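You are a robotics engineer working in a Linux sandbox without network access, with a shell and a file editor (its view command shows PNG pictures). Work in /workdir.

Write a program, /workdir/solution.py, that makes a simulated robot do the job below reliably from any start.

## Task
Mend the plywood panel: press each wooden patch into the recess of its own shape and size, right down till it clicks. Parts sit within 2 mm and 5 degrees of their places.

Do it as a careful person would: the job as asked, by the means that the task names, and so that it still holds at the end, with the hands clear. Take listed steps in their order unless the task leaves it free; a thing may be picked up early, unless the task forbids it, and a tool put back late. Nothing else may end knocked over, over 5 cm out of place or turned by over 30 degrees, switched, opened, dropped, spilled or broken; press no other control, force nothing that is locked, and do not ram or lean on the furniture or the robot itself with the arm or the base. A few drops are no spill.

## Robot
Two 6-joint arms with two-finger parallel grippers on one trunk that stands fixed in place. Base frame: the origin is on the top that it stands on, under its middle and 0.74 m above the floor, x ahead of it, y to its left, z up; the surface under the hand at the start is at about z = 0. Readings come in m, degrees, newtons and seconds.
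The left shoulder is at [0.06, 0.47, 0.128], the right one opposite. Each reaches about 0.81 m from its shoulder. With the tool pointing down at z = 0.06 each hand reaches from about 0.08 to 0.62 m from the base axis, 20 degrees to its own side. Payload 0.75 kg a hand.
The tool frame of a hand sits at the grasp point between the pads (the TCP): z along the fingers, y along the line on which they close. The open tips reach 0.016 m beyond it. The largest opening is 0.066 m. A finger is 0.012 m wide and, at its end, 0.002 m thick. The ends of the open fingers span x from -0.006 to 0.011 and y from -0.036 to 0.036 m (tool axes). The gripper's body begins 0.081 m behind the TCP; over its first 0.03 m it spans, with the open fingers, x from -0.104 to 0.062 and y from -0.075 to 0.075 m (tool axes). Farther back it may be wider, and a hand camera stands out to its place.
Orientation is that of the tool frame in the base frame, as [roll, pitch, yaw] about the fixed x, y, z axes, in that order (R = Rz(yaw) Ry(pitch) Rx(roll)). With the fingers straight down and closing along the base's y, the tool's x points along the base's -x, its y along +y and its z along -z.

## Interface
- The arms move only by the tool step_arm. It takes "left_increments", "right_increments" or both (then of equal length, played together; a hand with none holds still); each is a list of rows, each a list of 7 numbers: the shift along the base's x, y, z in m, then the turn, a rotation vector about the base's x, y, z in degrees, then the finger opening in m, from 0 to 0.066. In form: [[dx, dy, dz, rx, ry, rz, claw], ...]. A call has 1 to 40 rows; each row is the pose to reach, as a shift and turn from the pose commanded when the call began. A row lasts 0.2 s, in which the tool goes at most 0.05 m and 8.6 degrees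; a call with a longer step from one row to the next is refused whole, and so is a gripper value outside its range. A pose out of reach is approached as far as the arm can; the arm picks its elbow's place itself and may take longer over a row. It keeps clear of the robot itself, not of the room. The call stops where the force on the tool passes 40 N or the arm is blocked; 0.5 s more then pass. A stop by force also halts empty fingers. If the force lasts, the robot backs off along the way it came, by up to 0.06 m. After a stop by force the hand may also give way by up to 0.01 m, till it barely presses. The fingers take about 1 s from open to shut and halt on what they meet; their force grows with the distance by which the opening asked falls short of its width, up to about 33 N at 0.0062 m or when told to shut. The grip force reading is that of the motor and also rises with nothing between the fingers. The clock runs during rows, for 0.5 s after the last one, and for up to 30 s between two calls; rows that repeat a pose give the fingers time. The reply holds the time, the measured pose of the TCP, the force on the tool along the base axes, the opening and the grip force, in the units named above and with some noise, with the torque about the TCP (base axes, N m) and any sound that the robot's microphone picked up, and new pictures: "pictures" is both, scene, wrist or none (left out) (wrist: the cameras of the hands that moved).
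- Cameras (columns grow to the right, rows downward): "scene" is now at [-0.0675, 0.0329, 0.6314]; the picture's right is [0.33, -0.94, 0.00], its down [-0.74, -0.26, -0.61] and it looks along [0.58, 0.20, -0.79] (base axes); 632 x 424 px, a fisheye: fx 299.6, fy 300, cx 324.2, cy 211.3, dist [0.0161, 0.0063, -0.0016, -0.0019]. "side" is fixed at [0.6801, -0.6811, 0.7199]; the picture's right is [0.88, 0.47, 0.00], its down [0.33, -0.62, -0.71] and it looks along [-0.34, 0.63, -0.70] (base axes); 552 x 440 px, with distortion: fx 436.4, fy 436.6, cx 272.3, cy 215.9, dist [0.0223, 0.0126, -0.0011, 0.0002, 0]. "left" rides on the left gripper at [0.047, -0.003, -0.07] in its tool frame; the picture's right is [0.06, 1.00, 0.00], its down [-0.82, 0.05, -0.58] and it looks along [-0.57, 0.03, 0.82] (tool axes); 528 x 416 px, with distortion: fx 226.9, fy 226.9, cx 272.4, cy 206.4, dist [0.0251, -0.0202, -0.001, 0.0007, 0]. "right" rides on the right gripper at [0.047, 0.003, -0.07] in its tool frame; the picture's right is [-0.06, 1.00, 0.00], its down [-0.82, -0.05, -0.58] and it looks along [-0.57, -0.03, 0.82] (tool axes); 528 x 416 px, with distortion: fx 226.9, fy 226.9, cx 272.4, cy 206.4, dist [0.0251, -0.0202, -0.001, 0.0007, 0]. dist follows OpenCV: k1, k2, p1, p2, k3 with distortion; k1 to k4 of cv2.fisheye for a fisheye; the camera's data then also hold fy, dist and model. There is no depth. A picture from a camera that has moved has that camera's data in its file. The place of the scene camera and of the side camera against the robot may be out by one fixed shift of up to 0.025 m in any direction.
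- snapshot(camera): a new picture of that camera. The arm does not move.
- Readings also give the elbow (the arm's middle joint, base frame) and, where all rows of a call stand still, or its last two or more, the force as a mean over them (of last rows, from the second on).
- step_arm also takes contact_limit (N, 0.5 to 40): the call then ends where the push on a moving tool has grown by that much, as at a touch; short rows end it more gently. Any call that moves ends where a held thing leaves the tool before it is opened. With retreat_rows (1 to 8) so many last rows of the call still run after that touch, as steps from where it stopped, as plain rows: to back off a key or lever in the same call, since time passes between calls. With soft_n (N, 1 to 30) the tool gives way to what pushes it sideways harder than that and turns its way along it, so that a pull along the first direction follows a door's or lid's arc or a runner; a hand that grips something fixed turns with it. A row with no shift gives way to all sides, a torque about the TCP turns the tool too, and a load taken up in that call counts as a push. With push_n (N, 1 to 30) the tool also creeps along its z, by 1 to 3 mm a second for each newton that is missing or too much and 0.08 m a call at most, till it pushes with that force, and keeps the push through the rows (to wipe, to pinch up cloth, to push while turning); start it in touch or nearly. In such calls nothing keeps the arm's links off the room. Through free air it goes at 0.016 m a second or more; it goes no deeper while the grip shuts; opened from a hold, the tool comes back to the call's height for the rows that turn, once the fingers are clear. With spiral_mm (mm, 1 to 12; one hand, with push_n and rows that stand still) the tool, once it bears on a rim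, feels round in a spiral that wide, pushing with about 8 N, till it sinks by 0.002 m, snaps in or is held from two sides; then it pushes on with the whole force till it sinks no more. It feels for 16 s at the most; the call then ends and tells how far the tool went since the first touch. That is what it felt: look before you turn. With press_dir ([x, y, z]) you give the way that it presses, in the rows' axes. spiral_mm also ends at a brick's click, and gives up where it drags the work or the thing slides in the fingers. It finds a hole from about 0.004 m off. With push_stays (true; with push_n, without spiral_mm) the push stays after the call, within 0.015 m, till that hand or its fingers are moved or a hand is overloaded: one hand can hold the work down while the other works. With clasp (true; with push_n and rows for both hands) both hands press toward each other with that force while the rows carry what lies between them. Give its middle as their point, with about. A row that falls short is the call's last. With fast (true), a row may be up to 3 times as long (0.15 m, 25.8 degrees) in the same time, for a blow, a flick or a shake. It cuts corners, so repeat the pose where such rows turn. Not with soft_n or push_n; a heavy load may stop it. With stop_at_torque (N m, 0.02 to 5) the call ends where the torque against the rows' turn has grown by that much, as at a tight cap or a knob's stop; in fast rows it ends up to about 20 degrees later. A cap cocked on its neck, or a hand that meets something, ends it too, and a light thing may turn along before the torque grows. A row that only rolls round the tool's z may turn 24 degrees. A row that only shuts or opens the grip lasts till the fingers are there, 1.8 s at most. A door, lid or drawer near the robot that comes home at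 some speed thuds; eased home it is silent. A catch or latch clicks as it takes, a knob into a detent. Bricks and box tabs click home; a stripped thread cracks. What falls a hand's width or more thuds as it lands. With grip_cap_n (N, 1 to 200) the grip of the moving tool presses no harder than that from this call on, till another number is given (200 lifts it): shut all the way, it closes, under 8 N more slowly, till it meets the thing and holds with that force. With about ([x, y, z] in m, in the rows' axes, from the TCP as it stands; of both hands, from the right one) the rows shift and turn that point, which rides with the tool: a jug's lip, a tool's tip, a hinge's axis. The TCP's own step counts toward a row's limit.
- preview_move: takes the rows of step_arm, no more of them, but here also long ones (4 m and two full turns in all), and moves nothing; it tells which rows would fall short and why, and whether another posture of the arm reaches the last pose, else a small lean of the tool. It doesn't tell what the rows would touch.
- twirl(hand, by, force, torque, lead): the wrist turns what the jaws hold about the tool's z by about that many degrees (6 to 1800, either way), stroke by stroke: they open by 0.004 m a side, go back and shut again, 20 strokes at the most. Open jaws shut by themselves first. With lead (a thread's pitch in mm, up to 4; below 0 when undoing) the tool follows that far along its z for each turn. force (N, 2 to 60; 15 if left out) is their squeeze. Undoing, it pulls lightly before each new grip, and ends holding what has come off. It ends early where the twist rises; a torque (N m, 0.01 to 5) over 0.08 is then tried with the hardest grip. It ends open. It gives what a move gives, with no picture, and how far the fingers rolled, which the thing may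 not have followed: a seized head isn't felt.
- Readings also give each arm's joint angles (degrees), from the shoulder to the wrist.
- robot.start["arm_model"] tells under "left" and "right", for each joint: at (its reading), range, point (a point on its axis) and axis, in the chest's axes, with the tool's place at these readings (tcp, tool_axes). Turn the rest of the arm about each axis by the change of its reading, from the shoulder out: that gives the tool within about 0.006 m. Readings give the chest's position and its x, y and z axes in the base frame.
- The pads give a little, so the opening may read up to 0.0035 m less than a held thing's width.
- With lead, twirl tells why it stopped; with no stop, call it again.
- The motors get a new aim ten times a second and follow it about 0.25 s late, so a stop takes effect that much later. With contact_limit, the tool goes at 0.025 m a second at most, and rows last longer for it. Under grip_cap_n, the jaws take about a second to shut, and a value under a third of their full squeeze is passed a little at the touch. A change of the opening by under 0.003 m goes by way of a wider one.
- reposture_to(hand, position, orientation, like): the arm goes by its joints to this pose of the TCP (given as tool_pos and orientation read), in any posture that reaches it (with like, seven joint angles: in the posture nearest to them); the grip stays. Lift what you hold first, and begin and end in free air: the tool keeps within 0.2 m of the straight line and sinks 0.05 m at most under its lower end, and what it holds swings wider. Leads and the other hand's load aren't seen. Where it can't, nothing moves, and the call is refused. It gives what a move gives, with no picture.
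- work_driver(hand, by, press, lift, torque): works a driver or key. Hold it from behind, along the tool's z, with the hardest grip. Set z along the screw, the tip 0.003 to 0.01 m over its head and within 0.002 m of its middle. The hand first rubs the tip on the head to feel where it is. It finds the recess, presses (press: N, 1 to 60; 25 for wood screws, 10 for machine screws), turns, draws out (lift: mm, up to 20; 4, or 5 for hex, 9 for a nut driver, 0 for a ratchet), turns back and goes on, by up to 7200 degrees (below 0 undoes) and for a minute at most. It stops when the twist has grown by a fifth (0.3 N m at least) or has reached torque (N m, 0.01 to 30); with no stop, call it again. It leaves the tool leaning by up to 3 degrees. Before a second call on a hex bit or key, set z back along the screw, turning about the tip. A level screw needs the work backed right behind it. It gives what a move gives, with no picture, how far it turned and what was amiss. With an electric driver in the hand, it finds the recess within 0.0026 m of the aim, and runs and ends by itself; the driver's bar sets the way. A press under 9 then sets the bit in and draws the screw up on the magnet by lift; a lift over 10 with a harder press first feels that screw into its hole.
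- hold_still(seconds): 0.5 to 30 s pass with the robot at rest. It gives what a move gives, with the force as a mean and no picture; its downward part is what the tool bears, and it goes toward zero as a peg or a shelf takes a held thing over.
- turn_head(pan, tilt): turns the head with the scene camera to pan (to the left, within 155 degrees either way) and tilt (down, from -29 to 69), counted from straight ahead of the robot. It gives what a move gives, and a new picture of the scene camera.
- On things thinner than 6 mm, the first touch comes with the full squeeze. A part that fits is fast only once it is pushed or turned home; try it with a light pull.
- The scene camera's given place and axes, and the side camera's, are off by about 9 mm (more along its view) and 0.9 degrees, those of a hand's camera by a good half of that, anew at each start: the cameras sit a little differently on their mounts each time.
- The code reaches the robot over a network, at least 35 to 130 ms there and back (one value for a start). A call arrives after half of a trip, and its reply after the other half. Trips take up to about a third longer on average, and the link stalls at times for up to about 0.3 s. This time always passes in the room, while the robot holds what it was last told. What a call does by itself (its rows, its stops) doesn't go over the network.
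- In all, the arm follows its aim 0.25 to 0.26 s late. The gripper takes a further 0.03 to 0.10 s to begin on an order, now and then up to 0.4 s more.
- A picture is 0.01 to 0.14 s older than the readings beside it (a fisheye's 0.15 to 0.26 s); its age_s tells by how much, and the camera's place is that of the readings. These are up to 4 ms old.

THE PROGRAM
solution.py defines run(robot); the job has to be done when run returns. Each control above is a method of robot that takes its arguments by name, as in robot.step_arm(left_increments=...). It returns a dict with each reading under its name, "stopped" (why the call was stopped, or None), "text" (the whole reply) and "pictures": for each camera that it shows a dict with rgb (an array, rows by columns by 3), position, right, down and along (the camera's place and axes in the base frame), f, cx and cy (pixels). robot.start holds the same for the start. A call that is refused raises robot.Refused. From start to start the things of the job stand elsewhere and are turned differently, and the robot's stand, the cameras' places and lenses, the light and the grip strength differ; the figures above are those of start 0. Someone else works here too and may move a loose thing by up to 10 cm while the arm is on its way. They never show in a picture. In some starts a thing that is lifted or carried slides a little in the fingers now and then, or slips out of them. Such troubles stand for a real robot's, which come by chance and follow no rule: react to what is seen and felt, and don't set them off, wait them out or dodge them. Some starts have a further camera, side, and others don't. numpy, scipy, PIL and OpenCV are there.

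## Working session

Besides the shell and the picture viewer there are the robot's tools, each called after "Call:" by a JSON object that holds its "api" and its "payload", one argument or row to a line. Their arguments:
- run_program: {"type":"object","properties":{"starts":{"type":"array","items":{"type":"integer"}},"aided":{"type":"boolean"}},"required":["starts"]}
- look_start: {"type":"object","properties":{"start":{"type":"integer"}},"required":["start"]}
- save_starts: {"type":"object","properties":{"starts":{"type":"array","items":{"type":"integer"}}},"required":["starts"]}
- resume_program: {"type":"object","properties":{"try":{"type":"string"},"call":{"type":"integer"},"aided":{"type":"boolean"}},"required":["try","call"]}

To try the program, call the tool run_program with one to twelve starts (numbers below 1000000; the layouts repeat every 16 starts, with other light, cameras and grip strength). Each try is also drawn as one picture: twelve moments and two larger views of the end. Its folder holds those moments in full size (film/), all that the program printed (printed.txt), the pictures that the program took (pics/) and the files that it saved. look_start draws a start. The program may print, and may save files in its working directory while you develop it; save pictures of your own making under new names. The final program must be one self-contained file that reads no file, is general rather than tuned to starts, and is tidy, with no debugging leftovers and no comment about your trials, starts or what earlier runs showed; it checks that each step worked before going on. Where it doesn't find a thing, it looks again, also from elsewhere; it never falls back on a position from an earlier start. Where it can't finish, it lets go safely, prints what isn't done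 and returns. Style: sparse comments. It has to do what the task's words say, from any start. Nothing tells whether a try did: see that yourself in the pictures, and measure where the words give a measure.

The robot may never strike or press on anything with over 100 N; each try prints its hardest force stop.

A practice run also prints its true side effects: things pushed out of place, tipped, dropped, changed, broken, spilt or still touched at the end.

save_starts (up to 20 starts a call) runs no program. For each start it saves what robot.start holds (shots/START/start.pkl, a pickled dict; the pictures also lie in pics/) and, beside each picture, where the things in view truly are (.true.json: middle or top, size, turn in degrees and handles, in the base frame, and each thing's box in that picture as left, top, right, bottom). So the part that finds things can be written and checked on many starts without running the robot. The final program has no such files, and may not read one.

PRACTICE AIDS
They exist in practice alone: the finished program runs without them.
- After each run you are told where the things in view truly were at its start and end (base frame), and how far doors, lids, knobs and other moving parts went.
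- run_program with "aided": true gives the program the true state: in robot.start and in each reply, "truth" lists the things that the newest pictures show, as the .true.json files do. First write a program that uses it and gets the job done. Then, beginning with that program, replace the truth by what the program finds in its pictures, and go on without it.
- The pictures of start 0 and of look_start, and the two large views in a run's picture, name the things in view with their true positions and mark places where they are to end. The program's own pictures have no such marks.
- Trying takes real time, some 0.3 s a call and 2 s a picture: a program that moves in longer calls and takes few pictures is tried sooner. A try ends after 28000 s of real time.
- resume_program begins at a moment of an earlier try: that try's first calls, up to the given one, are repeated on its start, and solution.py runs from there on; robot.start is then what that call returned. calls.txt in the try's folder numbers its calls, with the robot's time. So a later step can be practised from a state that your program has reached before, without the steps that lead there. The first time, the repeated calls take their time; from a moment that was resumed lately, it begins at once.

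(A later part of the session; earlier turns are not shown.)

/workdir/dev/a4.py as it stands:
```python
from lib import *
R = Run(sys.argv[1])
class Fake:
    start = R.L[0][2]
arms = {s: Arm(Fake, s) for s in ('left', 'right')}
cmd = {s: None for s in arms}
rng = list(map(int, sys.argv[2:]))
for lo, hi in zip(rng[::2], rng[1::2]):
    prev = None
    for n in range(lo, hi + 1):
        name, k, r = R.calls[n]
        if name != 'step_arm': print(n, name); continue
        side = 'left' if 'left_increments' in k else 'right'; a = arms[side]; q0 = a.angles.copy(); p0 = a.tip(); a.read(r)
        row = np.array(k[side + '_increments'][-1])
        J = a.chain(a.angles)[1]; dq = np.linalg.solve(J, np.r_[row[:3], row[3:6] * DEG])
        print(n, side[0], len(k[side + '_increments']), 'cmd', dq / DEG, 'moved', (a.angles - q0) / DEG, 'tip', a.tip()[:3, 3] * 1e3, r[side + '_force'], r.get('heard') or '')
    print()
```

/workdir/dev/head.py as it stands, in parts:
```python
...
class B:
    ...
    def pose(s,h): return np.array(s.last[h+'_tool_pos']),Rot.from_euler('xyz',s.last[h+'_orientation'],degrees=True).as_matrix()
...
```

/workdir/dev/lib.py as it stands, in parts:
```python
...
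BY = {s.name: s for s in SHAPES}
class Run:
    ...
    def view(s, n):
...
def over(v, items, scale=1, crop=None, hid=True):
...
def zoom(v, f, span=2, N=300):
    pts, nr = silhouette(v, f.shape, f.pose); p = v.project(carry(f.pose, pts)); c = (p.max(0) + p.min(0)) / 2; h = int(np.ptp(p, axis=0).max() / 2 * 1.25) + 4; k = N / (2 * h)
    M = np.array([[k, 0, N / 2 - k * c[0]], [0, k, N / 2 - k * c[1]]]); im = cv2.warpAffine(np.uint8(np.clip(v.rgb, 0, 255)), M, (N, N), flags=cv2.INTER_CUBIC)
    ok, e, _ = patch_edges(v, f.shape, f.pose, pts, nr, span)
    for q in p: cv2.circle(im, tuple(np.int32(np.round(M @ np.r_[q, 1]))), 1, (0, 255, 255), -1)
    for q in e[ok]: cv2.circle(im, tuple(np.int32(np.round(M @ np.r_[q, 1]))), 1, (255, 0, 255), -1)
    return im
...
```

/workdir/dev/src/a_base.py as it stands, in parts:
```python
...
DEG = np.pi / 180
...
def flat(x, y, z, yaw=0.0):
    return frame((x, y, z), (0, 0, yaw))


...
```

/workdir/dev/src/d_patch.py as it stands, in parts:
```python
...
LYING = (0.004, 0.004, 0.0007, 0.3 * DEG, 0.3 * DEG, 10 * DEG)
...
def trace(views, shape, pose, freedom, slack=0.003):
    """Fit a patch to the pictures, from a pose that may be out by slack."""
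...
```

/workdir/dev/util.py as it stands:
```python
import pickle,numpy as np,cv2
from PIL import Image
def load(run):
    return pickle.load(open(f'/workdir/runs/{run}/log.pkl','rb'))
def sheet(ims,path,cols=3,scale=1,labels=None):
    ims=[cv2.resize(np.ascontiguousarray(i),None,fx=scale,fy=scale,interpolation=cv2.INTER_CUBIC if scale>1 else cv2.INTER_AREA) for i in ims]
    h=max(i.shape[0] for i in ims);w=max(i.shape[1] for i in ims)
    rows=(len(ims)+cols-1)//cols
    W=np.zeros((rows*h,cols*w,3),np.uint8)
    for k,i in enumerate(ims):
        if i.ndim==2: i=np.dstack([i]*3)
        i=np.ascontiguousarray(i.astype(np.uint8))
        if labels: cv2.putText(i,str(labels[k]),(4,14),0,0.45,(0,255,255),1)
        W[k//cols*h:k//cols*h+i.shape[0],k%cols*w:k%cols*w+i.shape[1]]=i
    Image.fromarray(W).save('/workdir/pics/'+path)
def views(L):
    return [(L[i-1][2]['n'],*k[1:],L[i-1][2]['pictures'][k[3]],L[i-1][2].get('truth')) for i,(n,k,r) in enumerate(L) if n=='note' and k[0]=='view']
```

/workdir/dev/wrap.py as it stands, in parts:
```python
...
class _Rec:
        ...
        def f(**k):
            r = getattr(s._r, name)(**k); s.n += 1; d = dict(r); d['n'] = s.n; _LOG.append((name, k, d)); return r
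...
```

Call:
{"api": "run_program", "payload": {
  "starts": [7],
  "aided": true
}}

```text
start 7: the program ran to its end; ended at 858 s after 548 calls; force stops 1, the hardest at 54 N; side effects: none; picture: runs/011_start7/film.png
truly, at the start (base frame, m): large boat patch middle [0.435, -0.441, 0.008], turned -84.0 degrees; small round patch middle [0.176, -0.482, 0.008], turned -12.0 degrees; small butterfly patch middle [0.13, 0.357, 0.008], turned -50.0 degrees; tiny boat patch middle [0.276, 0.242, 0.008], turned 70.0 degrees; large round patch middle [0.332, 0.355, 0.008], turned 57.0 degrees; medium round patch middle [0.353, -0.553, 0.008], turned 102.0 degrees; small boat patch middle [0.345, -0.436, 0.008], turned -150.0 degrees; medium boat patch middle [0.59, 0.179, 0.008], turned 25.0 degrees; large butterfly patch middle [0.369, 0.232, 0.008], turned -130.0 degrees; plywood panel middle [0.35, -0.13, 0.009], turned -90.0 degrees
truly, at the end (base frame, m): large boat patch middle [0.402, 0.032, 0.02], turned 90.0 degrees; small round patch middle [0.428, -0.072, 0.02], turned 99.0 degrees; small butterfly patch middle [0.39, -0.158, 0.021], turned -90.0 degrees; tiny boat patch middle [0.432, -0.24, 0.02], turned 89.0 degrees; large round patch middle [0.391, -0.318, 0.02], turned -65.0 degrees; medium round patch middle [0.284, 0.057, 0.02], turned 180.0 degrees; small boat patch middle [0.314, -0.042, 0.02], turned -90.0 degrees; medium boat patch middle [0.28, -0.154, 0.02], turned -91.0 degrees; large butterfly patch middle [0.297, -0.281, 0.02], turned 90.0 degrees; plywood panel middle [0.35, -0.13, 0.009], turned -90.0 degrees
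  0.9  0.2 -0.3 -0.5] [0.62, 0.66, 0.72]  0.0175 T[0.34, -0.146, 0.052] yaw -90.0 tilt 1
  [473] drift [-0.34  1.04  0.4  -0.   -0.05 -0.05]
    [475] settle True 1 [-0.15 -0.39 -0.02 -0.09 -0.03  0.11]
  [476] press True CLICK 1 [ 0.07  0.2  -0.46  0.14 -0.11  0.05] [1.7, 3.1, 9.2]
[479] t=725.8 == small round
  [479] SEARCH
  [481] seen 
  [483] seen small round 0.53, small round 0.53, small round 0.50
  [483] grasp left patch [369.3 118.3   7.    0.   -0.    0. ] r 0.473 lean 0 open 26 [ 48.  31.  86.   1.  63. -43.] 0.2s
  [485] seen 
  [487] TILTED 0.32 [343.8 122.7  35.5  -4.9 -33.7  -1. ] T[0.428, -0.072, 0.02] yaw 99.0 tilt 0
Setback with the small round patch: it is not where it was seen
[488] t=744.3 == small round
  [488] SEARCH
  [490] seen 
  [492] seen small round 0.54, small round 0.53, small round 0.50
  [492] grasp left patch [352.3 118.9   7.1  -0.   -0.   -0.1] r 0.462 lean 0 open 26 [ 50.  29.  89.   1.  62. -42.] 0.2s
  [494] seen 
  [496] TILTED 0.35 [339.7 116.5  19.8 -13.5 -21.5   0. ] T[0.428, -0.072, 0.02] yaw 99.0 tilt 0
Setback with the small round patch: it is not where it was seen
[497] t=763.1 == small round
  [497] SEARCH
  [499] seen 
  [501] seen small round 0.58, small round 0.50, small round 0.49, small round 0.45
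  [503] seen small round 0.59, small round 0.51, small round 0.45
  [505] seen small round 0.46, small round 0.46
  [507] seen 
  [509] seen 
  [511] seen 
  [515] seen 
  [517] seen small round 0.46
  [519] seen 
  [521] seen 
  [523] seen 
  [525] seen 
Setback with the small round patch: it is nowhere to be seen
[526] t=811.4 == small round
  [526] SEARCH
  [529] seen 
  [531] seen small round 0.60, small round 0.57
  [531] grasp left patch [318.9 118.4   7.   -0.   -0.   -0.4] r 0.442 lean 0 open 26 [ 53.  25.  95.   1.  59. -39.] 0.1s
  [533] seen 
  [535] TILTED 0.38 [319.8 109.1   9.6   3.8  54.3  -5.6] T[0.428, -0.072, 0.02] yaw 99.0 tilt 0
Setback with the small round patch: it is not where it was seen
[536] t=833.8 == small round
  [536] SEARCH
  [538] seen 
  [540] seen small round 0.62, small round 0.49
  [542] seen small round 0.59, small round 0.51, small round 0.50
  [542] grasp left patch [370.4 118.4   7.1   0.   -0.   -1.6] r 0.474 lean 0 open 26 [ 48.  31.  85.   1.  63. -45.] 0.1s
  [544] seen 
  [546] TILTED 0.34 [368.8 110.2  11.7  17.9  29.4  10.9] T[0.428, -0.072, 0.02] yaw 99.0 tilt 0
Setback with the small round patch: it is not where it was seen
Not done: small round
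real 1178 cpu 38
```

```bash
cd /workdir/runs/011_start7; sed -n '1,/^\[479\]/p' printed.txt | cut -c1-190
```

```text
  [13] cal left 4 [ 0.33  0.18 -0.82 -0.03 -0.01  0.13]
  [15] cal left 5 [-0.01  0.73  0.04 -0.13  0.04 -0.04]
  [17] cal left 6 [-0.44 -0.45  0.54  0.03  0.02  0.07]
  [28] cal right 4 [ 0.28 -1.08 -1.77  0.11 -0.01 -0.08]
  [30] cal right 5 [-0.24 -0.86  0.04  0.22 -0.1   0.03]
  [32] cal right 6 [-0.12  0.49  0.84  0.06  0.07 -0.03]
left [ 0.17  0.17  0.11 -0.78  0.38  1.82 10.5   6.23 -5.43  0.17  0.12 -0.13 -3.36  0.72  0.03  0.12 -0.24 -0.02]
right [ 1.21  0.51 -0.06 -4.2  -1.18  3.48 -4.72 -1.79  2.    0.21  0.18  0.15 -8.48  4.43 -0.05 -0.26 -0.34  0.13]
  [34] seen large boat 0.92, large butterfly 0.91, medium boat 0.89, small butterfly 0.87, small boat 0.77, large round 0.79, small round 0.80, tiny boat 0.76, medium round 0.74
[34] t=75.6 == small boat
  [34] grasp right patch [ 339.6 -433.9    7.6   -0.    -0.    29.1] r 0.293 lean 0 open 42 [  5.   2. 130.   5.  49. -26.] 0.1s
  [36] seen large boat 0.84, small boat 0.85, medium round 0.80
  [36] grasp right patch [ 339.4 -434.4    7.3   -0.    -0.    29.6] r 0.293 lean 0 open 42 [  5.   2. 130.   5.  49. -27.] 0.1s
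    [41] settle True 4 [ 0.18  0.33  0.23  0.03 -0.32 -0.36]
  [43] shut 0.025 seen 0.73 [-2.4 -0.6  0.2 -0.1 -0.2 -0.2] z 7.2
  [45] grip [-2.6  0.1  0.3 -0.3 -0.2 -0.1] [0.7, 0.73, 0.78]  0.0249 T[0.345, -0.434, 0.053] yaw -151.0 tilt 0
  [47] grip [-2.5  0.3  0.5 -0.5 -0.2 -0. ] [0.72, 0.66, 0.75]  0.0249 T[0.271, -0.032, 0.048] yaw -89.0 tilt 1
  [47] drift [-0.3   0.32  0.59  0.08 -0.14 -0.02]
    [51] settle True 3 [-0.01 -0.58 -1.78  0.07 -0.19  0.06]
  [53] press True CLICK 2 [-0.08  0.33 -0.84  0.6  -0.54  0.14] [1.6, 3.5, 17.5]
[56] t=108.3 == large butterfly
  [57] grasp left patch [364.3 232.6   7.5  -0.   -0.   50.4] r 0.389 lean 0 open 42 [ 37.  17. 108.   1.  54.  86.] 0.1s
  [59] seen large butterfly 0.90, tiny boat 0.90
  [59] grasp left patch [364.2 233.2   7.9  -0.   -0.   49.7] r 0.389 lean 0 open 42 [ 37.  17. 108.   1.  54.  85.] 0.1s
    [65] settle True 4 [ 0.46 -0.33 -0.45 -0.18 -0.09  0.04]
  [67] shut 0.0226 seen 0.88 [-2.6  1.  -0.3 -0.  -0.3 -0.2] z 7.6
  [69] grip [-2.6  0.2 -0.2 -0.1 -0.3  0.4] [0.7, 0.71, 0.71]  0.0226 T[0.369, 0.232, 0.049] yaw -130.0 tilt 0
  [71] rest [145.   20.    7.5   0.    0.  -78.9] 0.0s
  [73] grip [-2.6  0.  -0.2 -0.  -0.3  0.1] [0.61, 0.61, 0.61]  0.0226 T[0.151, 0.021, 0.049] yaw 101.0 tilt 1
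[79] t=143.3 == large butterfly
  [81] grasp right patch [145.   20.    7.5   0.    0.  -78.9] r 0.497 lean 0 open 42 [ 78.  34.  78.   5.  68. -26.] 0.1s
  [83] seen large butterfly 0.97
  [84] grasp right patch [145.3  20.8   7.8  -0.    0.  101.8] r 0.498 lean 0 open 42 [ 78.  34.  78.   5.  69. -26.] 0.1s
    [86] settle True 1 [-0.14 -0.75 -0.75  0.07 -0.09  0.26]
  [88] shut 0.0232 seen 0.87 [-1.7  0.8  2.5 -0.2 -0.1 -0.3] z 8.2
  [90] grip [-1.8  0.2  2.6 -0.2 -0.1  0.1] [0.71, 0.72, 0.72]  0.0232 T[0.151, 0.02, 0.05] yaw 102.0 tilt 0
  [92] grip [-2.  -0.1  2.8 -0.1 -0.1 -0.4] [0.68, 0.7, 0.71]  0.0232 T[0.238, -0.271, 0.049] yaw 90.0 tilt 0
  [92] drift [-0.1   0.67  1.48 -0.09 -0.19 -0.01]
    [98] settle True 5 [ 0.07 -0.08 -3.3   0.32 -0.04  0.2 ]
Setback with the large butterfly patch: stopped in row 3 (right hand): the force on the tool passed its limit at 54 N (the readings are from after the stop); the commanded pose is now the me
  [105] rest [ 145.  -240.     7.5    0.     0.    67.4] 0.0s
  [107] grip [-2.8 -0.   3.2 -0.4 -0.1 -0.7] [0.64, 0.74, 0.74]  0.0226 T[0.151, -0.243, 0.052] yaw 67.0 tilt 1
[113] t=192.9 == large butterfly
  [114] grasp right patch [ 145.  -240.     7.5    0.     0.    67.4] r 0.247 lean 0 open 42 [ 66.  -6. 139.   5.  47.  -4.] 0.1s
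  [116] seen large butterfly 0.96
  [117] grasp right patch [ 144.2 -240.5    7.9    0.     0.    67.2] r 0.246 lean 0 open 42 [ 66.  -6. 140.   5.  47.  -4.] 0.1s
    [122] settle True 4 [ 0.25  0.17 -0.95  0.59 -0.4  -0.2 ]
  [124] shut 0.0225 seen 0.82 [-2.8 -0.1  2.1  0.7 -0.1  0.1] z 8.5
  [126] grip [-3.1  0.   2.1  0.7 -0.1 -0.5] [0.74, 0.74, 0.74]  0.0225 T[0.149, -0.242, 0.049] yaw 67.0 tilt 0
  [128] grip [-3.4 -0.2  2.4  0.7 -0.1 -1.1] [0.65, 0.66, 0.67]  0.0225 T[0.24, -0.271, 0.051] yaw 90.0 tilt 1
  [128] drift [-0.23  0.48  1.47 -0.17 -0.24  0.  ]
    [135] settle True 6 [-0.4   0.18 -3.14  0.08  0.21  0.23]
  [136] press True CLICK 1 [ 0.46 -0.04 -0.73 -0.12 -0.07  0.04] [1.9, 0.6, 14.6]
[139] t=222.0 == large boat
  [139] grasp right patch [ 429.9 -439.1    7.5    0.    -0.    96.5] r 0.38 lean 0 open 54 [  2.  15. 111.   5.  55.  83.] 0.1s
  [142] seen large boat 0.81
  [142] grasp right patch [ 429.5 -439.9    7.1   -0.     0.1   96. ] r 0.379 lean 0 open 54 [  2.  15. 111.   5.  55.  84.] 0.1s
    [146] settle True 3 [ 0.38  0.62  0.39  0.4  -0.65  0.02]
  [148] shut 0.037 seen 0.76 [  -2.    -1.3   -0.7   -0.5    0.9 -179.9] z 6.7
  [150] grip [-1.7 -0.2 -0.8 -0.7  0.9  0.5] [0.66, 0.66, 0.77]  0.037 T[0.436, -0.442, 0.052] yaw -84.0 tilt 0
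  [152] rest [130.  -20.    7.5   0.    0.   80. ] 0.0s
  [155] grip [-2.  -0.2 -0.8 -0.9  0.9  0.5] [0.69, 0.69, 0.78]  0.037 T[0.134, -0.024, 0.049] yaw 80.0 tilt 1
[162] t=257.7 == large boat
  [164] grasp left patch [130.  -20.    7.5   0.    0.   80. ] r 0.499 lean 0 open 54 [ 81.  35.  77.   1.  67. -20.] 0.1s
  [166] seen large boat 0.63
  [167] grasp left patch [130.  -21.8   7.7   0.    0.1  79.2] r 0.501 lean 0 open 54 [ 81.  35.  77.   1.  67. -21.] 0.1s
    [169] settle True 1 [-0.67 -0.43 -0.3  -0.07  0.14 -0.04]
  [171] shut 0.037 seen 0.67 [  -3.2    1.4    2.1   -0.3    0.1 -179.4] z 7.4
  [173] grip [-2.9  0.2  2.2 -0.6  0.1  0.5] [0.64, 0.65, 0.74]  0.037 T[0.133, -0.022, 0.051] yaw 79.0 tilt 0
  [175] grip [-2.8  0.   2.3 -0.8  0.1  0.2] [0.66, 0.68, 0.75]  0.037 T[0.345, 0.02, 0.051] yaw 90.0 tilt 0
  [175] drift [ 0.12  0.19 -0.21  0.07  0.02 -0.05]
    [180] settle True 4 [ 0.17  0.56 -1.09 -0.16 -0.15 -0.08]
  [184] press True  4 [ 0.45 -0.25  1.58 -1.18 -1.12 -0.48] [4.5, -3.1, 35.9]
    [191] settle True 3 [-0.45 -0.04 -0.93 -0.86  0.26  0.15]
  [192] press True CLICK 1 [-0.3  -0.29  0.7  -1.14  0.05  0.1 ] [-12.3, 14.7, 4.9]
[194] t=308.8 == medium boat
  [194] grasp left patch [583.9 179.8   7.5  -0.   -0.   23.4] r 0.604 lean 10 open 50 [31. 56. 38. -7. 79. 54.] 0.1s
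  [196] seen medium boat 0.88
  [196] grasp left patch [584.8 180.9   7.3  -0.   -0.1  25.1] r 0.604 lean 10 open 50 [31. 57. 37. -7. 80. 56.] 0.1s
    [204] settle True 5 [-0.6  -0.33  1.03 -0.55  0.44 -0.13]
  [206] shut 0.0309 seen 0.82 [-3.9  1.4 -2.9  9.4 -0.8 -0. ] z 7.0
  [208] grip [-3.2  0.  -2.8  9.1 -0.8 -0.1] [0.7, 0.73, 0.83]  0.0309 T[0.589, 0.179, 0.043] yaw 25.0 tilt 0
  [210] rest [145.  -20.    7.5   0.    0.  -79.8] 0.0s
  [212] grip [-3.   0.1 -2.7  8.8 -0.8 -0.1] [0.73, 0.75, 0.8]  0.0309 T[0.15, -0.021, 0.056] yaw -80.0 tilt 1
[218] t=341.3 == medium boat
  [220] grasp right patch [145.  -20.    7.5   0.    0.  -79.8] r 0.458 lean 0 open 50 [ 77.  27.  90.   5.  63. -26.] 0.1s
  [222] seen medium boat 0.84
  [223] grasp right patch [144.6 -17.    7.4   0.   -0.1 100.2] r 0.461 lean 0 open 50 [ 77.  28.  89.   5.  63. -26.] 0.1s
    [227] settle True 3 [ 0.02  0.55 -0.29  0.84 -0.07  0.13]
  [229] shut 0.031 seen 0.73 [-5.3  0.7 -0.2  1.  -0.4 -0.3] z 7.5
  [231] grip [-5.2  0.1  0.   0.7 -0.4 -0.4] [0.66, 0.69, 0.79]  0.031 T[0.15, -0.02, 0.049] yaw -80.0 tilt 0
  [233] grip [-5.   0.1  0.1  0.5 -0.4 -0.1] [0.68, 0.72, 0.8]  0.031 T[0.231, -0.143, 0.052] yaw -90.0 tilt 0
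  [233] drift [-0.42  0.02  1.11 -0.06  0.18 -0.11]
    [237] settle True 3 [-0.45  0.35 -1.26 -0.03 -0.14 -0.22]
  [238] press True CLICK 1 [-0.03  0.1  -1.65  0.22 -0.35 -0.16] [1.8, 3.0, 10.9]
[241] t=376.6 == small round
  [243] grasp right patch [ 170.9 -479.8    7.4    0.    -0.    -0.1] r 0.122 lean -20 open 38 [ -6. -12. 150.   3.  64.  -7.] 0.2s
  [245] seen small round 0.96
  [247] grasp right patch [ 171.7 -480.6    6.8   -0.    -0.     8. ] r 0.123 lean -20 open 38 [ -7. -12. 150.   3.  63.  -6.] 0.2s
    [249] settle True 1 [-0.97  0.12  0.63 -0.04 -0.11 -0.16]
  [251] shut 0.0189 seen 0.92 [  1.3  -0.   -1.8 -19.9  -0.    9.3] z 6.1
  [253] grip [ -0.2   0.1   0.9 -19.9  -0.    0.7] [0.53, 0.73, 0.77] SLID 0.0189 T[0.182, -0.481, 0.048] yaw -13.0 tilt 0
  [255] grip [ -0.2   0.2   0.8 -19.9  -0.    7.6] [0.73, 0.75, 0.74]  0.0189 T[0.39, -0.08, 0.046] yaw 105.0 tilt 1
  [255] drift [-0.83  1.04  0.07 -0.03  0.11  0.08]
    [261] settle True 5 [-0.   -0.71 -2.19 -0.94  0.4   0.04]
  [262] press True CLICK 1 [ 0.19 -0.18  0.02 -1.07  0.41  0.48] [7.0, 11.5, 16.0]
Setback with the small round patch: a pose is out of reach
Setback: a pose is out of reach
Setback: a pose is out of reach
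Setback: a pose is out of reach
[267] t=409.0 == tiny boat
  [268] grasp left patch [271.1 243.    7.1   0.   -0.   69.7] r 0.314 lean 0 open 38 [ 47.   6. 126.   1.  48. -65.] 0.1s
  [270] seen tiny boat 0.83
  [270] grasp left patch [271.  242.5   6.9   0.   -0.   69.6] r 0.314 lean 0 open 38 [ 47.   6. 126.   1.  48. -65.] 0.1s
    [276] settle True 4 [-0.37 -0.32 -0.44 -0.41 -0.45 -0.06]
  [278] shut 0.0199 seen 0.72 [ -4.2  -0.6  -0.6   0.5   1.  179.9] z 6.3
  [280] grip [-3.8  0.  -0.5  0.5  1.  -0.2] [0.65, 0.68, 0.76]  0.0199 T[0.275, 0.242, 0.049] yaw 71.0 tilt 1
  [282] rest [145.   20.    7.5   0.    0.  -78.9] 0.0s
  [284] grip [-3.9  0.  -0.3  0.4  1.  -0.1] [0.7, 0.67, 0.78]  0.0199 T[0.152, 0.02, 0.051] yaw 101.0 tilt 1
[290] t=442.8 == tiny boat
  [292] grasp right patch [145.   20.    7.5   0.    0.  -78.9] r 0.497 lean 0 open 38 [ 78.  34.  78.   5.  68. -26.] 0.1s
  [294] seen tiny boat 0.85
  [295] grasp right patch [144.7  21.5   6.9   0.   -0.  101.1] r 0.499 lean 0 open 38 [ 78.  35.  78.   5.  68. -26.] 0.1s
    [300] settle True 4 [-0.18  0.09 -0.22  0.21 -0.06 -0.39]
  [302] shut 0.0199 seen 0.73 [-3.3  0.   0.9  0.1 -0.1  0.4] z 6.9
  [304] grip [-3.3 -0.   1.1 -0.1 -0.1  0.4] [0.62, 0.68, 0.75]  0.0199 T[0.149, 0.019, 0.054] yaw 101.0 tilt 0
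  [306] grip [-3.7  0.3  1.3 -0.2 -0.1  1.3] [0.61, 0.66, 0.71]  0.0199 T[0.392, -0.227, 0.054] yaw 90.0 tilt 0
  [306] drift [-0.47 -0.06  0.47 -0.02  0.06  0.07]
    [311] settle True 4 [-0.11  0.17 -2.1  -0.07 -0.25  0.05]
  [312] press True CLICK 1 [ 0.19 -0.64 -1.61 -0.27 -0.03  0.11] [1.3, -0.3, 10.8]
[315] t=482.0 == medium round
  [315] grasp right patch [ 348.6 -551.     7.4   -0.     0.    -0.4] r 0.313 lean 10 open 46 [-17.  -0. 134.   3.  37.   2.] 0.1s
  [317] seen medium round 0.94
  [317] grasp right patch [ 348.4 -551.6    6.7   -0.    -0.    -0.6] r 0.313 lean 10 open 46 [-17.  -0. 134.   3.  37.   2.] 0.1s
    [320] settle True 2 [ 0.48  0.05 -0.47  0.02 -0.34  0.17]
  [322] shut 0.0285 seen 0.82 [-2.6 -0.   2.1 10.   0.1 20.3] z 7.1
  [324] grip [-2.7  0.   2.1 10.   0.1 -0.1] [0.83, 0.83, 0.83]  0.0285 T[0.35, -0.551, 0.049] yaw 102.0 tilt 0
  [327] grip [-3.1  0.1  2.4  9.9  0.1 -5.4] [0.8, 0.83, 0.84]  0.0285 T[0.329, 0.033, 0.05] yaw 174.0 tilt 0
  [327] drift [-0.85  0.05  0.8  -0.09  0.15  0.09]
    [333] settle True 5 [ 0.32 -0.52  3.59  0.6   0.23 -0.35]
  [337] press True  4 [ 1.09  2.12  0.74  2.11 -0.34 -0.23] [-1.6, -4.2, 33.6]
    [342] settle True 1 [-0.28 -0.94  0.15 -0.05  0.2   0.  ]
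  [344] press True CLICK 2 [ 0.59  0.96 -1.45  0.36 -0.01  0.01] [5.1, 11.5, 17.7]
[346] t=530.7 == large round
  [347] grasp left patch [326.5 354.6   7.4   0.    0.   -0.7] r 0.297 lean 0 open 58 [ 23.   3. 129.   1.  47.   0.] 0.1s
  [349] seen large round 0.86
  [349] grasp left patch [326.1 356.6   7.2   0.1  -0.    1.3] r 0.296 lean 0 open 58 [ 23.   3. 129.   1.  47.   2.] 0.1s
    [354] settle True 2 [-0.74  0.55 -0.19  0.08  0.05  0.05]
  [356] shut 0.0385 seen 0.81 [-1.1 -0.9  0.7 -0.1  0.1 19.2] z 6.4
  [358] grip [-1.1 -0.1  0.7 -0.1  0.1 -0.2] [0.83, 0.84, 0.83]  0.0385 T[0.331, 0.356, 0.049] yaw 58.0 tilt 0
  [360] rest [145.   20.    7.5   0.    0.  -78.9] 0.0s
  [362] grip [-1.1 -0.   0.8 -0.1  0.1 -1.1] [0.83, 0.82, 0.83]  0.0385 T[0.155, 0.021, 0.05] yaw -2.0 tilt 0
[368] t=564.0 == large round
  [370] grasp right patch [145.   20.    7.5   0.    0.  -78.9] r 0.497 lean 0 open 58 [78. 34. 78.  5. 68. -6.] 0.2s
  [372] seen large round 0.90
  [373] grasp right patch [142.9  22.4   6.9   0.    0.1   0.6] r 0.499 lean 0 open 58 [78. 35. 77.  5. 69. -5.] 0.2s
    [376] settle True 2 [ 0.16 -0.   -0.87  0.31  0.05 -0.28]
  [378] shut 0.0385 seen 0.89 [ -2.8  -0.7   0.1   0.5   0.  -79.8] z 7.3
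  [380] grip [-2.9  0.1  0.4  0.4 -0.   1.4] [0.78, 0.82, 0.82]  0.0385 T[0.147, 0.02, 0.051] yaw -1.0 tilt 0
  [382] grip [-3.2  0.2  0.7  0.3 -0.   0.7] [0.77, 0.82, 0.82]  0.0385 T[0.417, -0.368, 0.053] yaw -66.0 tilt 0
  [382] drift [ 0.31  1.06  0.71  0.12  0.11 -0.12]
    [392] settle False 9 [ 1.78 -0.29 -2.47 -0.14 -0.47 -0.41]
  [393] press True CLICK 1 [-0.39  0.08 -1.7  -0.02 -0.69 -0.3 ] [6.1, 1.4, 12.9]
[396] t=608.3 == small butterfly
  [398] grasp left patch [125.2 356.9   7.5  -0.    0.  131.5] r 0.134 lean -20 open 38 [ 55. -10. 148.   4.  62.   3.] 0.1s
  [400] seen 
  [402] TILTED 0.53 [124.9 357.9   6.1   1.4   1.7 130.2] T[0.13, 0.357, 0.008] yaw -50.0 tilt 0
  [403] grasp left patch [124.9 357.9   6.1   1.4   1.7 130.2] r 0.133 lean -20 open 38 [ 53. -11. 148.   5.  61.  -1.] 0.1s
  [405] seen small butterfly 0.59
  [407] TILTED 0.55 [125.1 357.8   7.    1.3   2.9 130.4] T[0.13, 0.357, 0.008] yaw -50.0 tilt 0
  [408] grasp left patch [125.1 357.8   7.    1.3   2.9 130.4] r 0.134 lean -19 open 38 [ 52. -12. 149.   5.  61.  -2.] 0.1s
  [410] seen small butterfly 0.46
  [412] TILTED 0.40 [125.2 357.9   7.8   1.9   2.7 130.4] T[0.13, 0.357, 0.008] yaw -50.0 tilt 0
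Setback with the small butterfly patch: it is not where it was seen
[413] t=630.3 == small butterfly
  [413] SEARCH
  [415] seen small butterfly 0.89
  [416] grasp left patch [125.2 356.2   7.5  -0.    0.  131.4] r 0.136 lean -10 open 38 [ 56. -19. 153.   3.  55.   5.] 0.1s
  [418] seen 
  [419] grasp left patch [125.4 358.2   6.9   0.   -0.  130.3] r 0.134 lean -10 open 38 [ 56. -19. 154.   3.  55.   4.] 0.1s
    [422] settle True 2 [-0.93  0.39  0.17  0.01 -0.01 -0.18]
  [424] shut 0.0183 seen 0.82 [ -0.2  -0.3  -1.  -10.    0.  179.9] z 6.2
Setback with the small butterfly patch: stopped in row 5 (left hand): the held thing left the tool; the commanded pose is now the measured one
[426] t=646.1 == small round
  [426] SEARCH
  [428] seen small butterfly 0.87
  [430] seen small round 0.65, small round 0.52
  [430] grasp left patch [319.8 119.6   7.   -0.   -0.1  -0.5] r 0.441 lean 0 open 26 [ 53.  25.  95.   1.  59. -29.] 0.1s
  [432] seen 
  [434] TILTED 0.31 [353.5 112.2  14.2 -13.8  23.9  -2.4] T[0.428, -0.071, 0.02] yaw 99.0 tilt 0
Setback with the small round patch: it is not where it was seen
[435] t=664.1 == small butterfly
  [436] grasp left patch [141.6 318.9   7.5   0.    0.  158.2] r 0.176 lean 0 open 38 [ 60. -19. 153.   1.  46.  36.] 0.1s
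  [438] seen small butterfly 0.63
  [439] grasp left patch [141.1 321.1   7.3   0.   -0.  158.6] r 0.174 lean 0 open 38 [ 60. -19. 153.   1.  46.  36.] 0.1s
    [443] settle True 3 [ 0.1  -1.27 -0.68 -0.93 -0.24 -0.1 ]
  [445] shut 0.0177 seen 0.89 [  -2.8    0.3    1.3    0.4   -0.4 -179.2] z 7.1
  [447] grip [-2.6  0.   1.4  0.6 -0.4  0.5] [0.62, 0.65, 0.68]  0.0175 T[0.143, 0.323, 0.049] yaw -21.0 tilt 1
  [449] rest [145.   20.    7.5   0.    0.  -78.9] 0.0s
  [451] grip [-2.7  0.3  1.5  0.6 -0.4  0.9] [0.68, 0.69, 0.69]  0.0175 T[0.149, 0.021, 0.049] yaw -79.0 tilt 1
[457] t=690.4 == small butterfly
  [459] grasp right patch [145.   20.    7.5   0.    0.  -78.9] r 0.497 lean 0 open 38 [ 78.  34.  78.   5.  68. -26.] 0.1s
  [461] seen small butterfly 0.93
  [462] grasp right patch [143.8  22.    7.8   0.   -0.  100.2] r 0.499 lean 0 open 38 [ 78.  35.  77.   5.  69. -25.] 0.1s
    [467] settle True 4 [-0.3   0.4  -0.93  0.16 -0.21  0.03]
  [469] shut 0.0177 seen 0.85 [-3.8 -0.1  0.6  0.  -0.3 -0.3] z 7.8
  [471] grip [-3.7 -0.   0.7 -0.  -0.3 -0.4] [0.69, 0.72, 0.72]  0.0175 T[0.149, 0.022, 0.052] yaw -81.0 tilt 0
  [473] grip [-3.8  0.2  0.9  0.2 -0.3 -0.5] [0.62, 0.66, 0.72]  0.0175 T[0.34, -0.146, 0.052] yaw -90.0 tilt 1
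  [473] drift [-0.34  1.04  0.4  -0.   -0.05 -0.05]
    [475] settle True 1 [-0.15 -0.39 -0.02 -0.09 -0.03  0.11]
  [476] press True CLICK 1 [ 0.07  0.2  -0.46  0.14 -0.11  0.05] [1.7, 3.1, 9.2]
[479] t=725.8 == small round
```

```bash
cd /workdir/dev && python3 a4.py 11 84 89 93 102 176 193 328 338 383 393 | cut -c1-170; cat > a7.py <<'EOF'
from lib import *
R = Run(11); ims = []; lab = []
for n in (400, 405, 418, 423, 438, 166):
    v = R.view(n); ims.append(over(v, [])); lab.append(n)
sheet(ims, 'a1.png', 3, 1, lab)
EOF
python3 a7.py
```

```text
84 preview_move
85 r 5 cmd [ 0.06  3.68  4.09 -0.27 -7.71 -1.13] moved [ 26.94  20.17   9.11   4.4  -28.8  -77.02] tip [147.47  15.77  32.32] [0.5, 3.7, 5.8] 
86 r 3 cmd [-0.28  1.49  1.54  0.01 -3.32 -0.2 ] moved [-0.07  1.11  1.96 -0.08 -3.68 -0.4 ] tip [148.91  16.27  12.96] [0.3, 3.1, 6.2] 
87 r 1 cmd [ 0. -0.  0.  0.  0. -0.] moved [-0.   -0.01  0.09  0.   -0.09 -0.01] tip [148.89  16.07  12.57] [-0.8, 2.5, 5.2] 
88 r 1 cmd [ 0. -0.  0.  0.  0. -0.] moved [-0.11  0.    0.08  0.   -0.08 -0.11] tip [149.77  15.74  12.17] [-0.6, 2.7, 7.2] 
89 r 6 cmd [-0.13 -5.34 -4.32 -0.01  6.75 -0.27] moved [-0.12 -2.99 -3.35  0.05  6.29 -0.39] tip [149.93  15.37  54.63] [-1.1, 0.1, -7.7] 

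93 r 8 cmd [-8.13  9.43 -6.79 -0.53 -1.51 -7.98] moved [-41.05 -31.61  51.03  -0.33 -19.47 -29.09] tip [ 293.74 -280.54   38.25] [1.9, 2.3, 6.9] 
94 r 2 cmd [-0.04  1.33  0.41  0.04 -1.17 -0.04] moved [-0.22  1.29  0.53  0.25 -1.22 -0.3 ] tip [ 293.18 -281.67   29.24] [1.0, 0.0, 5.6] 
95 r 2 cmd [ 0.   -0.    0.    0.41 -0.64 -0.38] moved [ 0.01  0.12  0.02  0.01 -0.52  0.05] tip [ 294.49 -280.72   28.51] [-1.0, 0.0, 5.8] 
96 r 2 cmd [ 0.   -0.   -0.    0.08 -0.16 -0.13] moved [-0.02  0.15  0.05  0.01 -0.15 -0.03] tip [ 294.5  -280.82   27.48] [-1.5, -1.5, 5.4] 
97 r 2 cmd [ 0.   -0.   -0.    0.11 -0.17 -0.14] moved [-0.    0.01  0.    0.   -0.01 -0.  ] tip [ 294.5  -280.82   27.43] [-1.7, -2.0, 5.1] 
98 r 2 cmd [ 0.   -0.   -0.    0.11 -0.17 -0.14] moved [ 0.    0.04  0.    0.07 -0.2  -0.31] tip [ 294.94 -280.28   27.24] [-3.3, -2.5, 3.9] 
99 r 4 cmd [ 0.03  1.47  1.06  0.01 -1.82  0.01] moved [-0.11  0.57  0.77  0.25 -1.77 -0.35] tip [ 295.27 -280.25   21.07] [-0.1, -4.2, 17.9] 
100 r 4 cmd [ 0.01  0.79  0.44  0.01 -1.24 -0.01] moved [ 0.    0.21  0.07  0.21 -0.31 -0.2 ] tip [ 295.17 -279.63   19.72] [-3.8, -3.7, 32.5] 
101 r 4 cmd [ 0.01  1.05  0.59  0.01 -1.65 -0.02] moved [-0.08 -0.07  0.01  0.05 -0.02 -0.12] tip [ 295.46 -279.76   20.03] [-1.2, -0.9, 2.6] 
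102 r 1 cmd [-0.   -0.73  0.    0.    0.   -0.  ] moved [-0.02  0.01 -0.04  0.03  0.07 -0.04] tip [ 295.44 -279.76   20.13] [-0.2, 1.1, -5.0] 

176 l 7 cmd [ -5.28   8.69 -12.41  -0.32   4.43  -5.08] moved [  9.91  33.5  -24.8    0.29  -9.19 -81.7 ] tip [402.14  26.8   33.88] [2.5, -4.4, 5.9] 
177 l 2 cmd [ 0.3  -2.84  1.88  0.3  -1.53 -0.06] moved [-0.01 -0.    1.65  0.26 -1.47 -0.38] tip [400.34  27.71  25.33] [9.2, -10.8, -4.2] 
178 l 2 cmd [-0.01 -0.39  0.08  0.03 -0.06  0.31] moved [ 0.01 -0.18  0.01  0.16 -0.08  0.  ] tip [400.14  26.83  27.  ] [20.6, -24.2, -0.9] 
179 l 2 cmd [-0.   -0.    0.   -0.19 -0.04  0.28] moved [ 0.   -0.05 -0.03  0.    0.03  0.5 ] tip [400.2   26.71  27.63] [9.7, -10.8, -3.9] 
180 l 2 cmd [ 0.01 -0.    0.   -0.2  -0.   -0.38] moved [-0.   -0.34  0.65 -0.31 -0.53 -0.28] tip [400.9   27.67  27.59] [4.4, -4.7, -5.7] 
181 l 5 cmd [ 0.05  3.34  1.18 -0.   -1.79  0.07] moved [ 0.09 -0.01  1.38 -0.22 -1.69  0.01] tip [400.83  27.62  20.58] [-1.0, 1.8, 7.6] 
182 l 4 cmd [ 0.    0.29  0.62 -0.   -0.91  0.01] moved [-0.01 -0.01  0.14  0.03 -0.22 -0.01] tip [400.89  27.43  19.91] [10.8, -12.3, 20.4] 
183 l 4 cmd [ 0.    0.4   0.81 -0.   -1.2   0.02] moved [ 0.01 -0.58  1.02 -0.03 -1.02 -0.08] tip [400.96  27.29  20.31] [6.5, -6.2, 25.3] 
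184 l 6 cmd [ 0.01  0.6   1.2  -0.   -1.8   0.02] moved [-0.01 -0.29  0.55  0.06 -0.68 -0.17] tip [401.19  26.84  20.29] [4.5, -3.1, 35.9] 
185 l 1 cmd [-0.11 -4.24 -0.82 -0.13  2.07 -0.21] moved [-0.01 -0.43  0.78 -0.01 -0.59 -0.01] tip [400.93  27.48  20.42] [18.0, -22.5, 2.8] 
186 l 1 cmd [-0.  0.  0.  0. -0. -0.] moved [ 0.01 -0.1   0.14 -0.24 -0.02  0.04] tip [401.36  28.29  20.7 ] [14.2, -16.9, 1.2] 
187 l 6 cmd [ 0.09 -3.57 -7.94 -0.39  9.71 -0.06] moved [ 0.02 -2.32 -7.37 -0.08  9.78  0.12] tip [400.38  29.7   81.29] [0.3, 1.7, -8.9] 
188 l 8 cmd [-1.16  3.82  3.13  2.61 -3.88 37.5 ] moved [-0.16  0.63  3.25  0.73 -3.34 38.15] tip [398.71  30.07  58.17] [2.1, -2.4, 5.4] 
189 l 4 cmd [-0.32  0.81  2.99  0.43 -4.13 -0.4 ] moved [-0.5   0.56  3.5   0.51 -4.31 -0.13] tip [401.02  31.98  34.62] [3.0, -4.6, 6.5] 
190 l 2 cmd [-0.   -0.    0.    0.48 -0.44 -0.48] moved [ 0.02  0.    0.52  0.26 -0.81 -0.36] tip [400.56  30.77  31.96] [-0.9, 0.5, 3.2] 
191 l 2 cmd [-0.   -3.36  0.36  0.09 -0.17 -0.1 ] moved [-0.08 -0.49  0.19  0.41 -0.19 -0.08] tip [400.41  29.82  35.8 ] [3.5, -4.3, -8.0] 
192 l 5 cmd [-0.03  3.59  1.1   0.   -1.54 -0.06] moved [ 0.    0.04  1.17  0.01 -1.56 -0.07] tip [400.58  29.54  29.44] [-12.3, 14.7, 4.9] snap
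193 l 1 cmd [-0.06 -1.88 -0.    0.16 -0.03  0.19] moved [-0.08  0.01 -0.07  0.1   0.07 -0.14] tip [400.93  29.73  29.75] [-4.6, 3.9, -1.6] 

328 r 7 cmd [ 5.1   1.22  1.36  0.08 -2.18 -0.72] moved [ 29.59  39.31 -66.68  -2.16  18.26  63.89] tip [285.41  54.15  38.84] [0.6, 3.0, 4.6] 
329 r 2 cmd [-0.3   0.29  0.89  0.3  -0.88  0.42] moved [-0.08  0.03  1.5   0.11 -1.29  0.12] tip [284.81  51.65  30.77] [-0.5, 1.3, 4.9] 
330 r 2 cmd [-0.   -3.16  0.25 -0.33 -0.74  0.24] moved [-0.23 -0.38 -0.01  0.06 -0.07  0.24] tip [287.15  51.68  34.69] [4.1, 11.6, -4.7] 
331 r 2 cmd [ 0.01  0.   -0.    0.79 -0.12 -0.81] moved [ 0.01 -0.15 -0.07  0.56 -0.24 -0.45] tip [285.99  53.91  36.9 ] [5.2, 11.1, -3.8] 
332 r 2 cmd [-0.    0.01  0.   -0.31  0.6   0.41] moved [ 0.   -0.06  0.1  -0.2   0.02 -0.01] tip [286.39  53.18  36.85] [3.8, 6.8, -6.4] 
333 r 2 cmd [-0.    0.   -0.    0.3   0.16  0.07] moved [ 0.   -0.05 -0.04 -0.02  0.33  0.47] tip [286.02  52.32  37.39] [2.9, 4.7, -5.0] 
334 r 7 cmd [ 0.07  3.65  1.26 -0.03 -2.26  0.12] moved [ 0.    0.77  1.17  0.15 -2.1  -0.  ] tip [286.    53.11  24.46] [5.5, 12.1, 14.9] 
335 r 4 cmd [ 0.    0.37  0.5  -0.01 -0.87  0.02] moved [ 0.01 -0.12  0.31 -0.02 -0.49 -0.05] tip [286.2   53.53  24.22] [2.3, 7.1, 18.8] 
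336 r 4 cmd [ 0.01  0.5   0.66 -0.01 -1.16  0.02] moved [-0.01 -0.44  0.77  0.02 -0.94  0.  ] tip [286.44  53.82  24.76] [0.9, 3.2, 25.1] 
337 r 6 cmd [ 0.01  0.76  0.98 -0.02 -1.74  0.03] moved [ 0.01 -0.11  0.33 -0.09 -0.77 -0.01] tip [287.28  54.92  24.45] [-1.6, -4.2, 33.6] 
338 r 1 cmd [-0.15 -3.93 -1.11 -0.03  1.9  -0.04] moved [-0.02 -0.32  0.57  0.07 -0.45 -0.23] tip [286.97  54.3   24.66] [4.1, 9.6, -0.1] 

383 r 7 cmd [ 8.78  2.83  2.13  0.41 -2.88  8.19] moved [-43.18 -30.32  46.45   1.02  -4.23  -2.8 ] tip [ 391.7  -318.61   38.92] [2.4, -0.1, 6.5] 
384 r 2 cmd [ 0.18  1.26 -0.42  0.13 -0.9  -0.39] moved [ 0.09  1.32 -0.02 -0.01 -0.9   0.02] tip [ 392.78 -317.72   30.55] [-4.5, -2.6, 4.0] 
385 r 2 cmd [ 0.   -0.   -0.    0.32 -0.34 -0.42] moved [ 0.09  0.14 -0.02  0.58 -0.57 -0.73] tip [ 393.84 -314.75   29.84] [1.2, 0.0, 3.9] 
386 r 2 cmd [-0.   -0.    0.   -0.49  0.41  0.6 ] moved [ 0.01 -0.    0.06 -0.11 -0.01  0.04] tip [ 393.59 -315.19   29.56] [0.5, 1.3, 2.0] 
387 r 2 cmd [-0.    0.   -0.   -0.35  0.1   0.48] moved [ 0.02 -0.01  0.02 -0.7  -0.01  0.91] tip [ 394.24 -317.21   29.38] [0.5, 0.3, 1.3] 
388 r 2 cmd [ 0.   -0.    0.    0.31  0.08 -0.39] moved [-0.02  0.07 -0.03  0.14  0.65  0.  ] tip [ 391.9  -317.75   29.14] [-8.2, -2.9, 0.4] 
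389 r 2 cmd [ 0.   -0.   -0.    0.21 -0.55 -0.44] moved [ 0.02  0.01 -0.06 -0.01 -0.04 -0.23] tip [ 392.37 -317.47   29.36] [-5.9, -3.0, 1.1] 
390 r 2 cmd [ 0.   -0.   -0.    0.2  -0.4  -0.18] moved [-0.   -0.02  0.01  0.58 -0.25 -0.76] tip [ 392.57 -315.47   29.52] [-10.5, -3.4, 1.3] 
391 r 2 cmd [-0.   -0.    0.   -0.38 -0.18  0.58] moved [ 0.01  0.01 -0.01 -0.02 -0.7   0.2 ] tip [ 395.1  -314.54   29.5 ] [-0.3, 0.7, 2.2] 
392 r 2 cmd [-0.    0.    0.   -0.38  0.54  0.41] moved [ 0.    0.02  0.   -0.7   0.13  0.99] tip [ 395.35 -316.78   29.22] [-0.6, 0.5, 0.1] 
393 r 5 cmd [ 0.28  1.13  1.69  0.   -2.26  0.16] moved [ 0.18  0.56  1.3   0.03 -2.11  0.05] tip [ 393.31 -316.61   19.97] [6.1, 1.4, 12.9] snap
```

View /workdir/pics/a1.png

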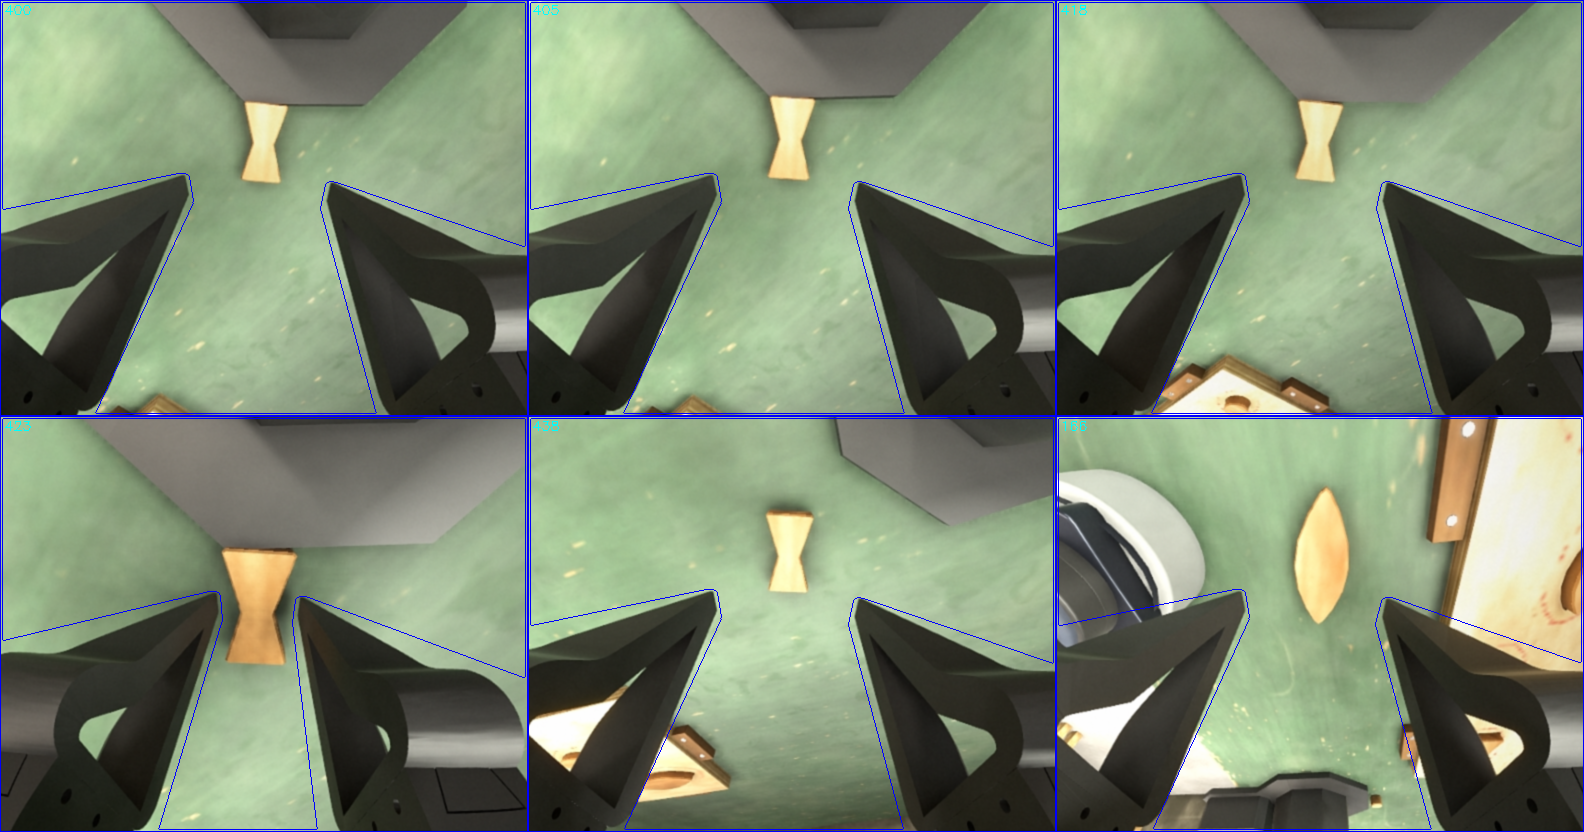

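```bash
cd /workdir/dev && cat > a8.py <<'EOF'
from lib import *
ims = []; lab = []
for run, cases in ((11, ((400, 'small butterfly', 125, 358, 130.4), (405, 'small butterfly', 125, 358, 130.4), (438, 'small butterfly', 141, 321, 158.6), (166, 'large boat', 130, -21.8, 79.2), (170, 'large boat', 130, -21.8, 79.2), (142, 'large boat', 429.5, -439.9, 96))),
     (10, ((1329, 'medium round', 115.5, -42, 0), (1040, 'large round', 144.5, -60, 0), (198, 'tiny boat', 160, 22, 99), (497, 'small round', 160, 0, 0)))):
  R = Run(run)
  for n, name, x, y, yaw in cases:
    v = R.view(n); f = trace([v], BY[name], flat(x / 1e3, y / 1e3, .0075, yaw * DEG), LYING)
    ims.append(zoom(v, f, 3)); lab.append(f'{n} {f.support:.2f} z{f.pose[2,3]*1e3:.1f}')
sheet(ims, 'a1.png', 5, 1, lab)
EOF
python3 a8.py
```

```text
(no output)
```

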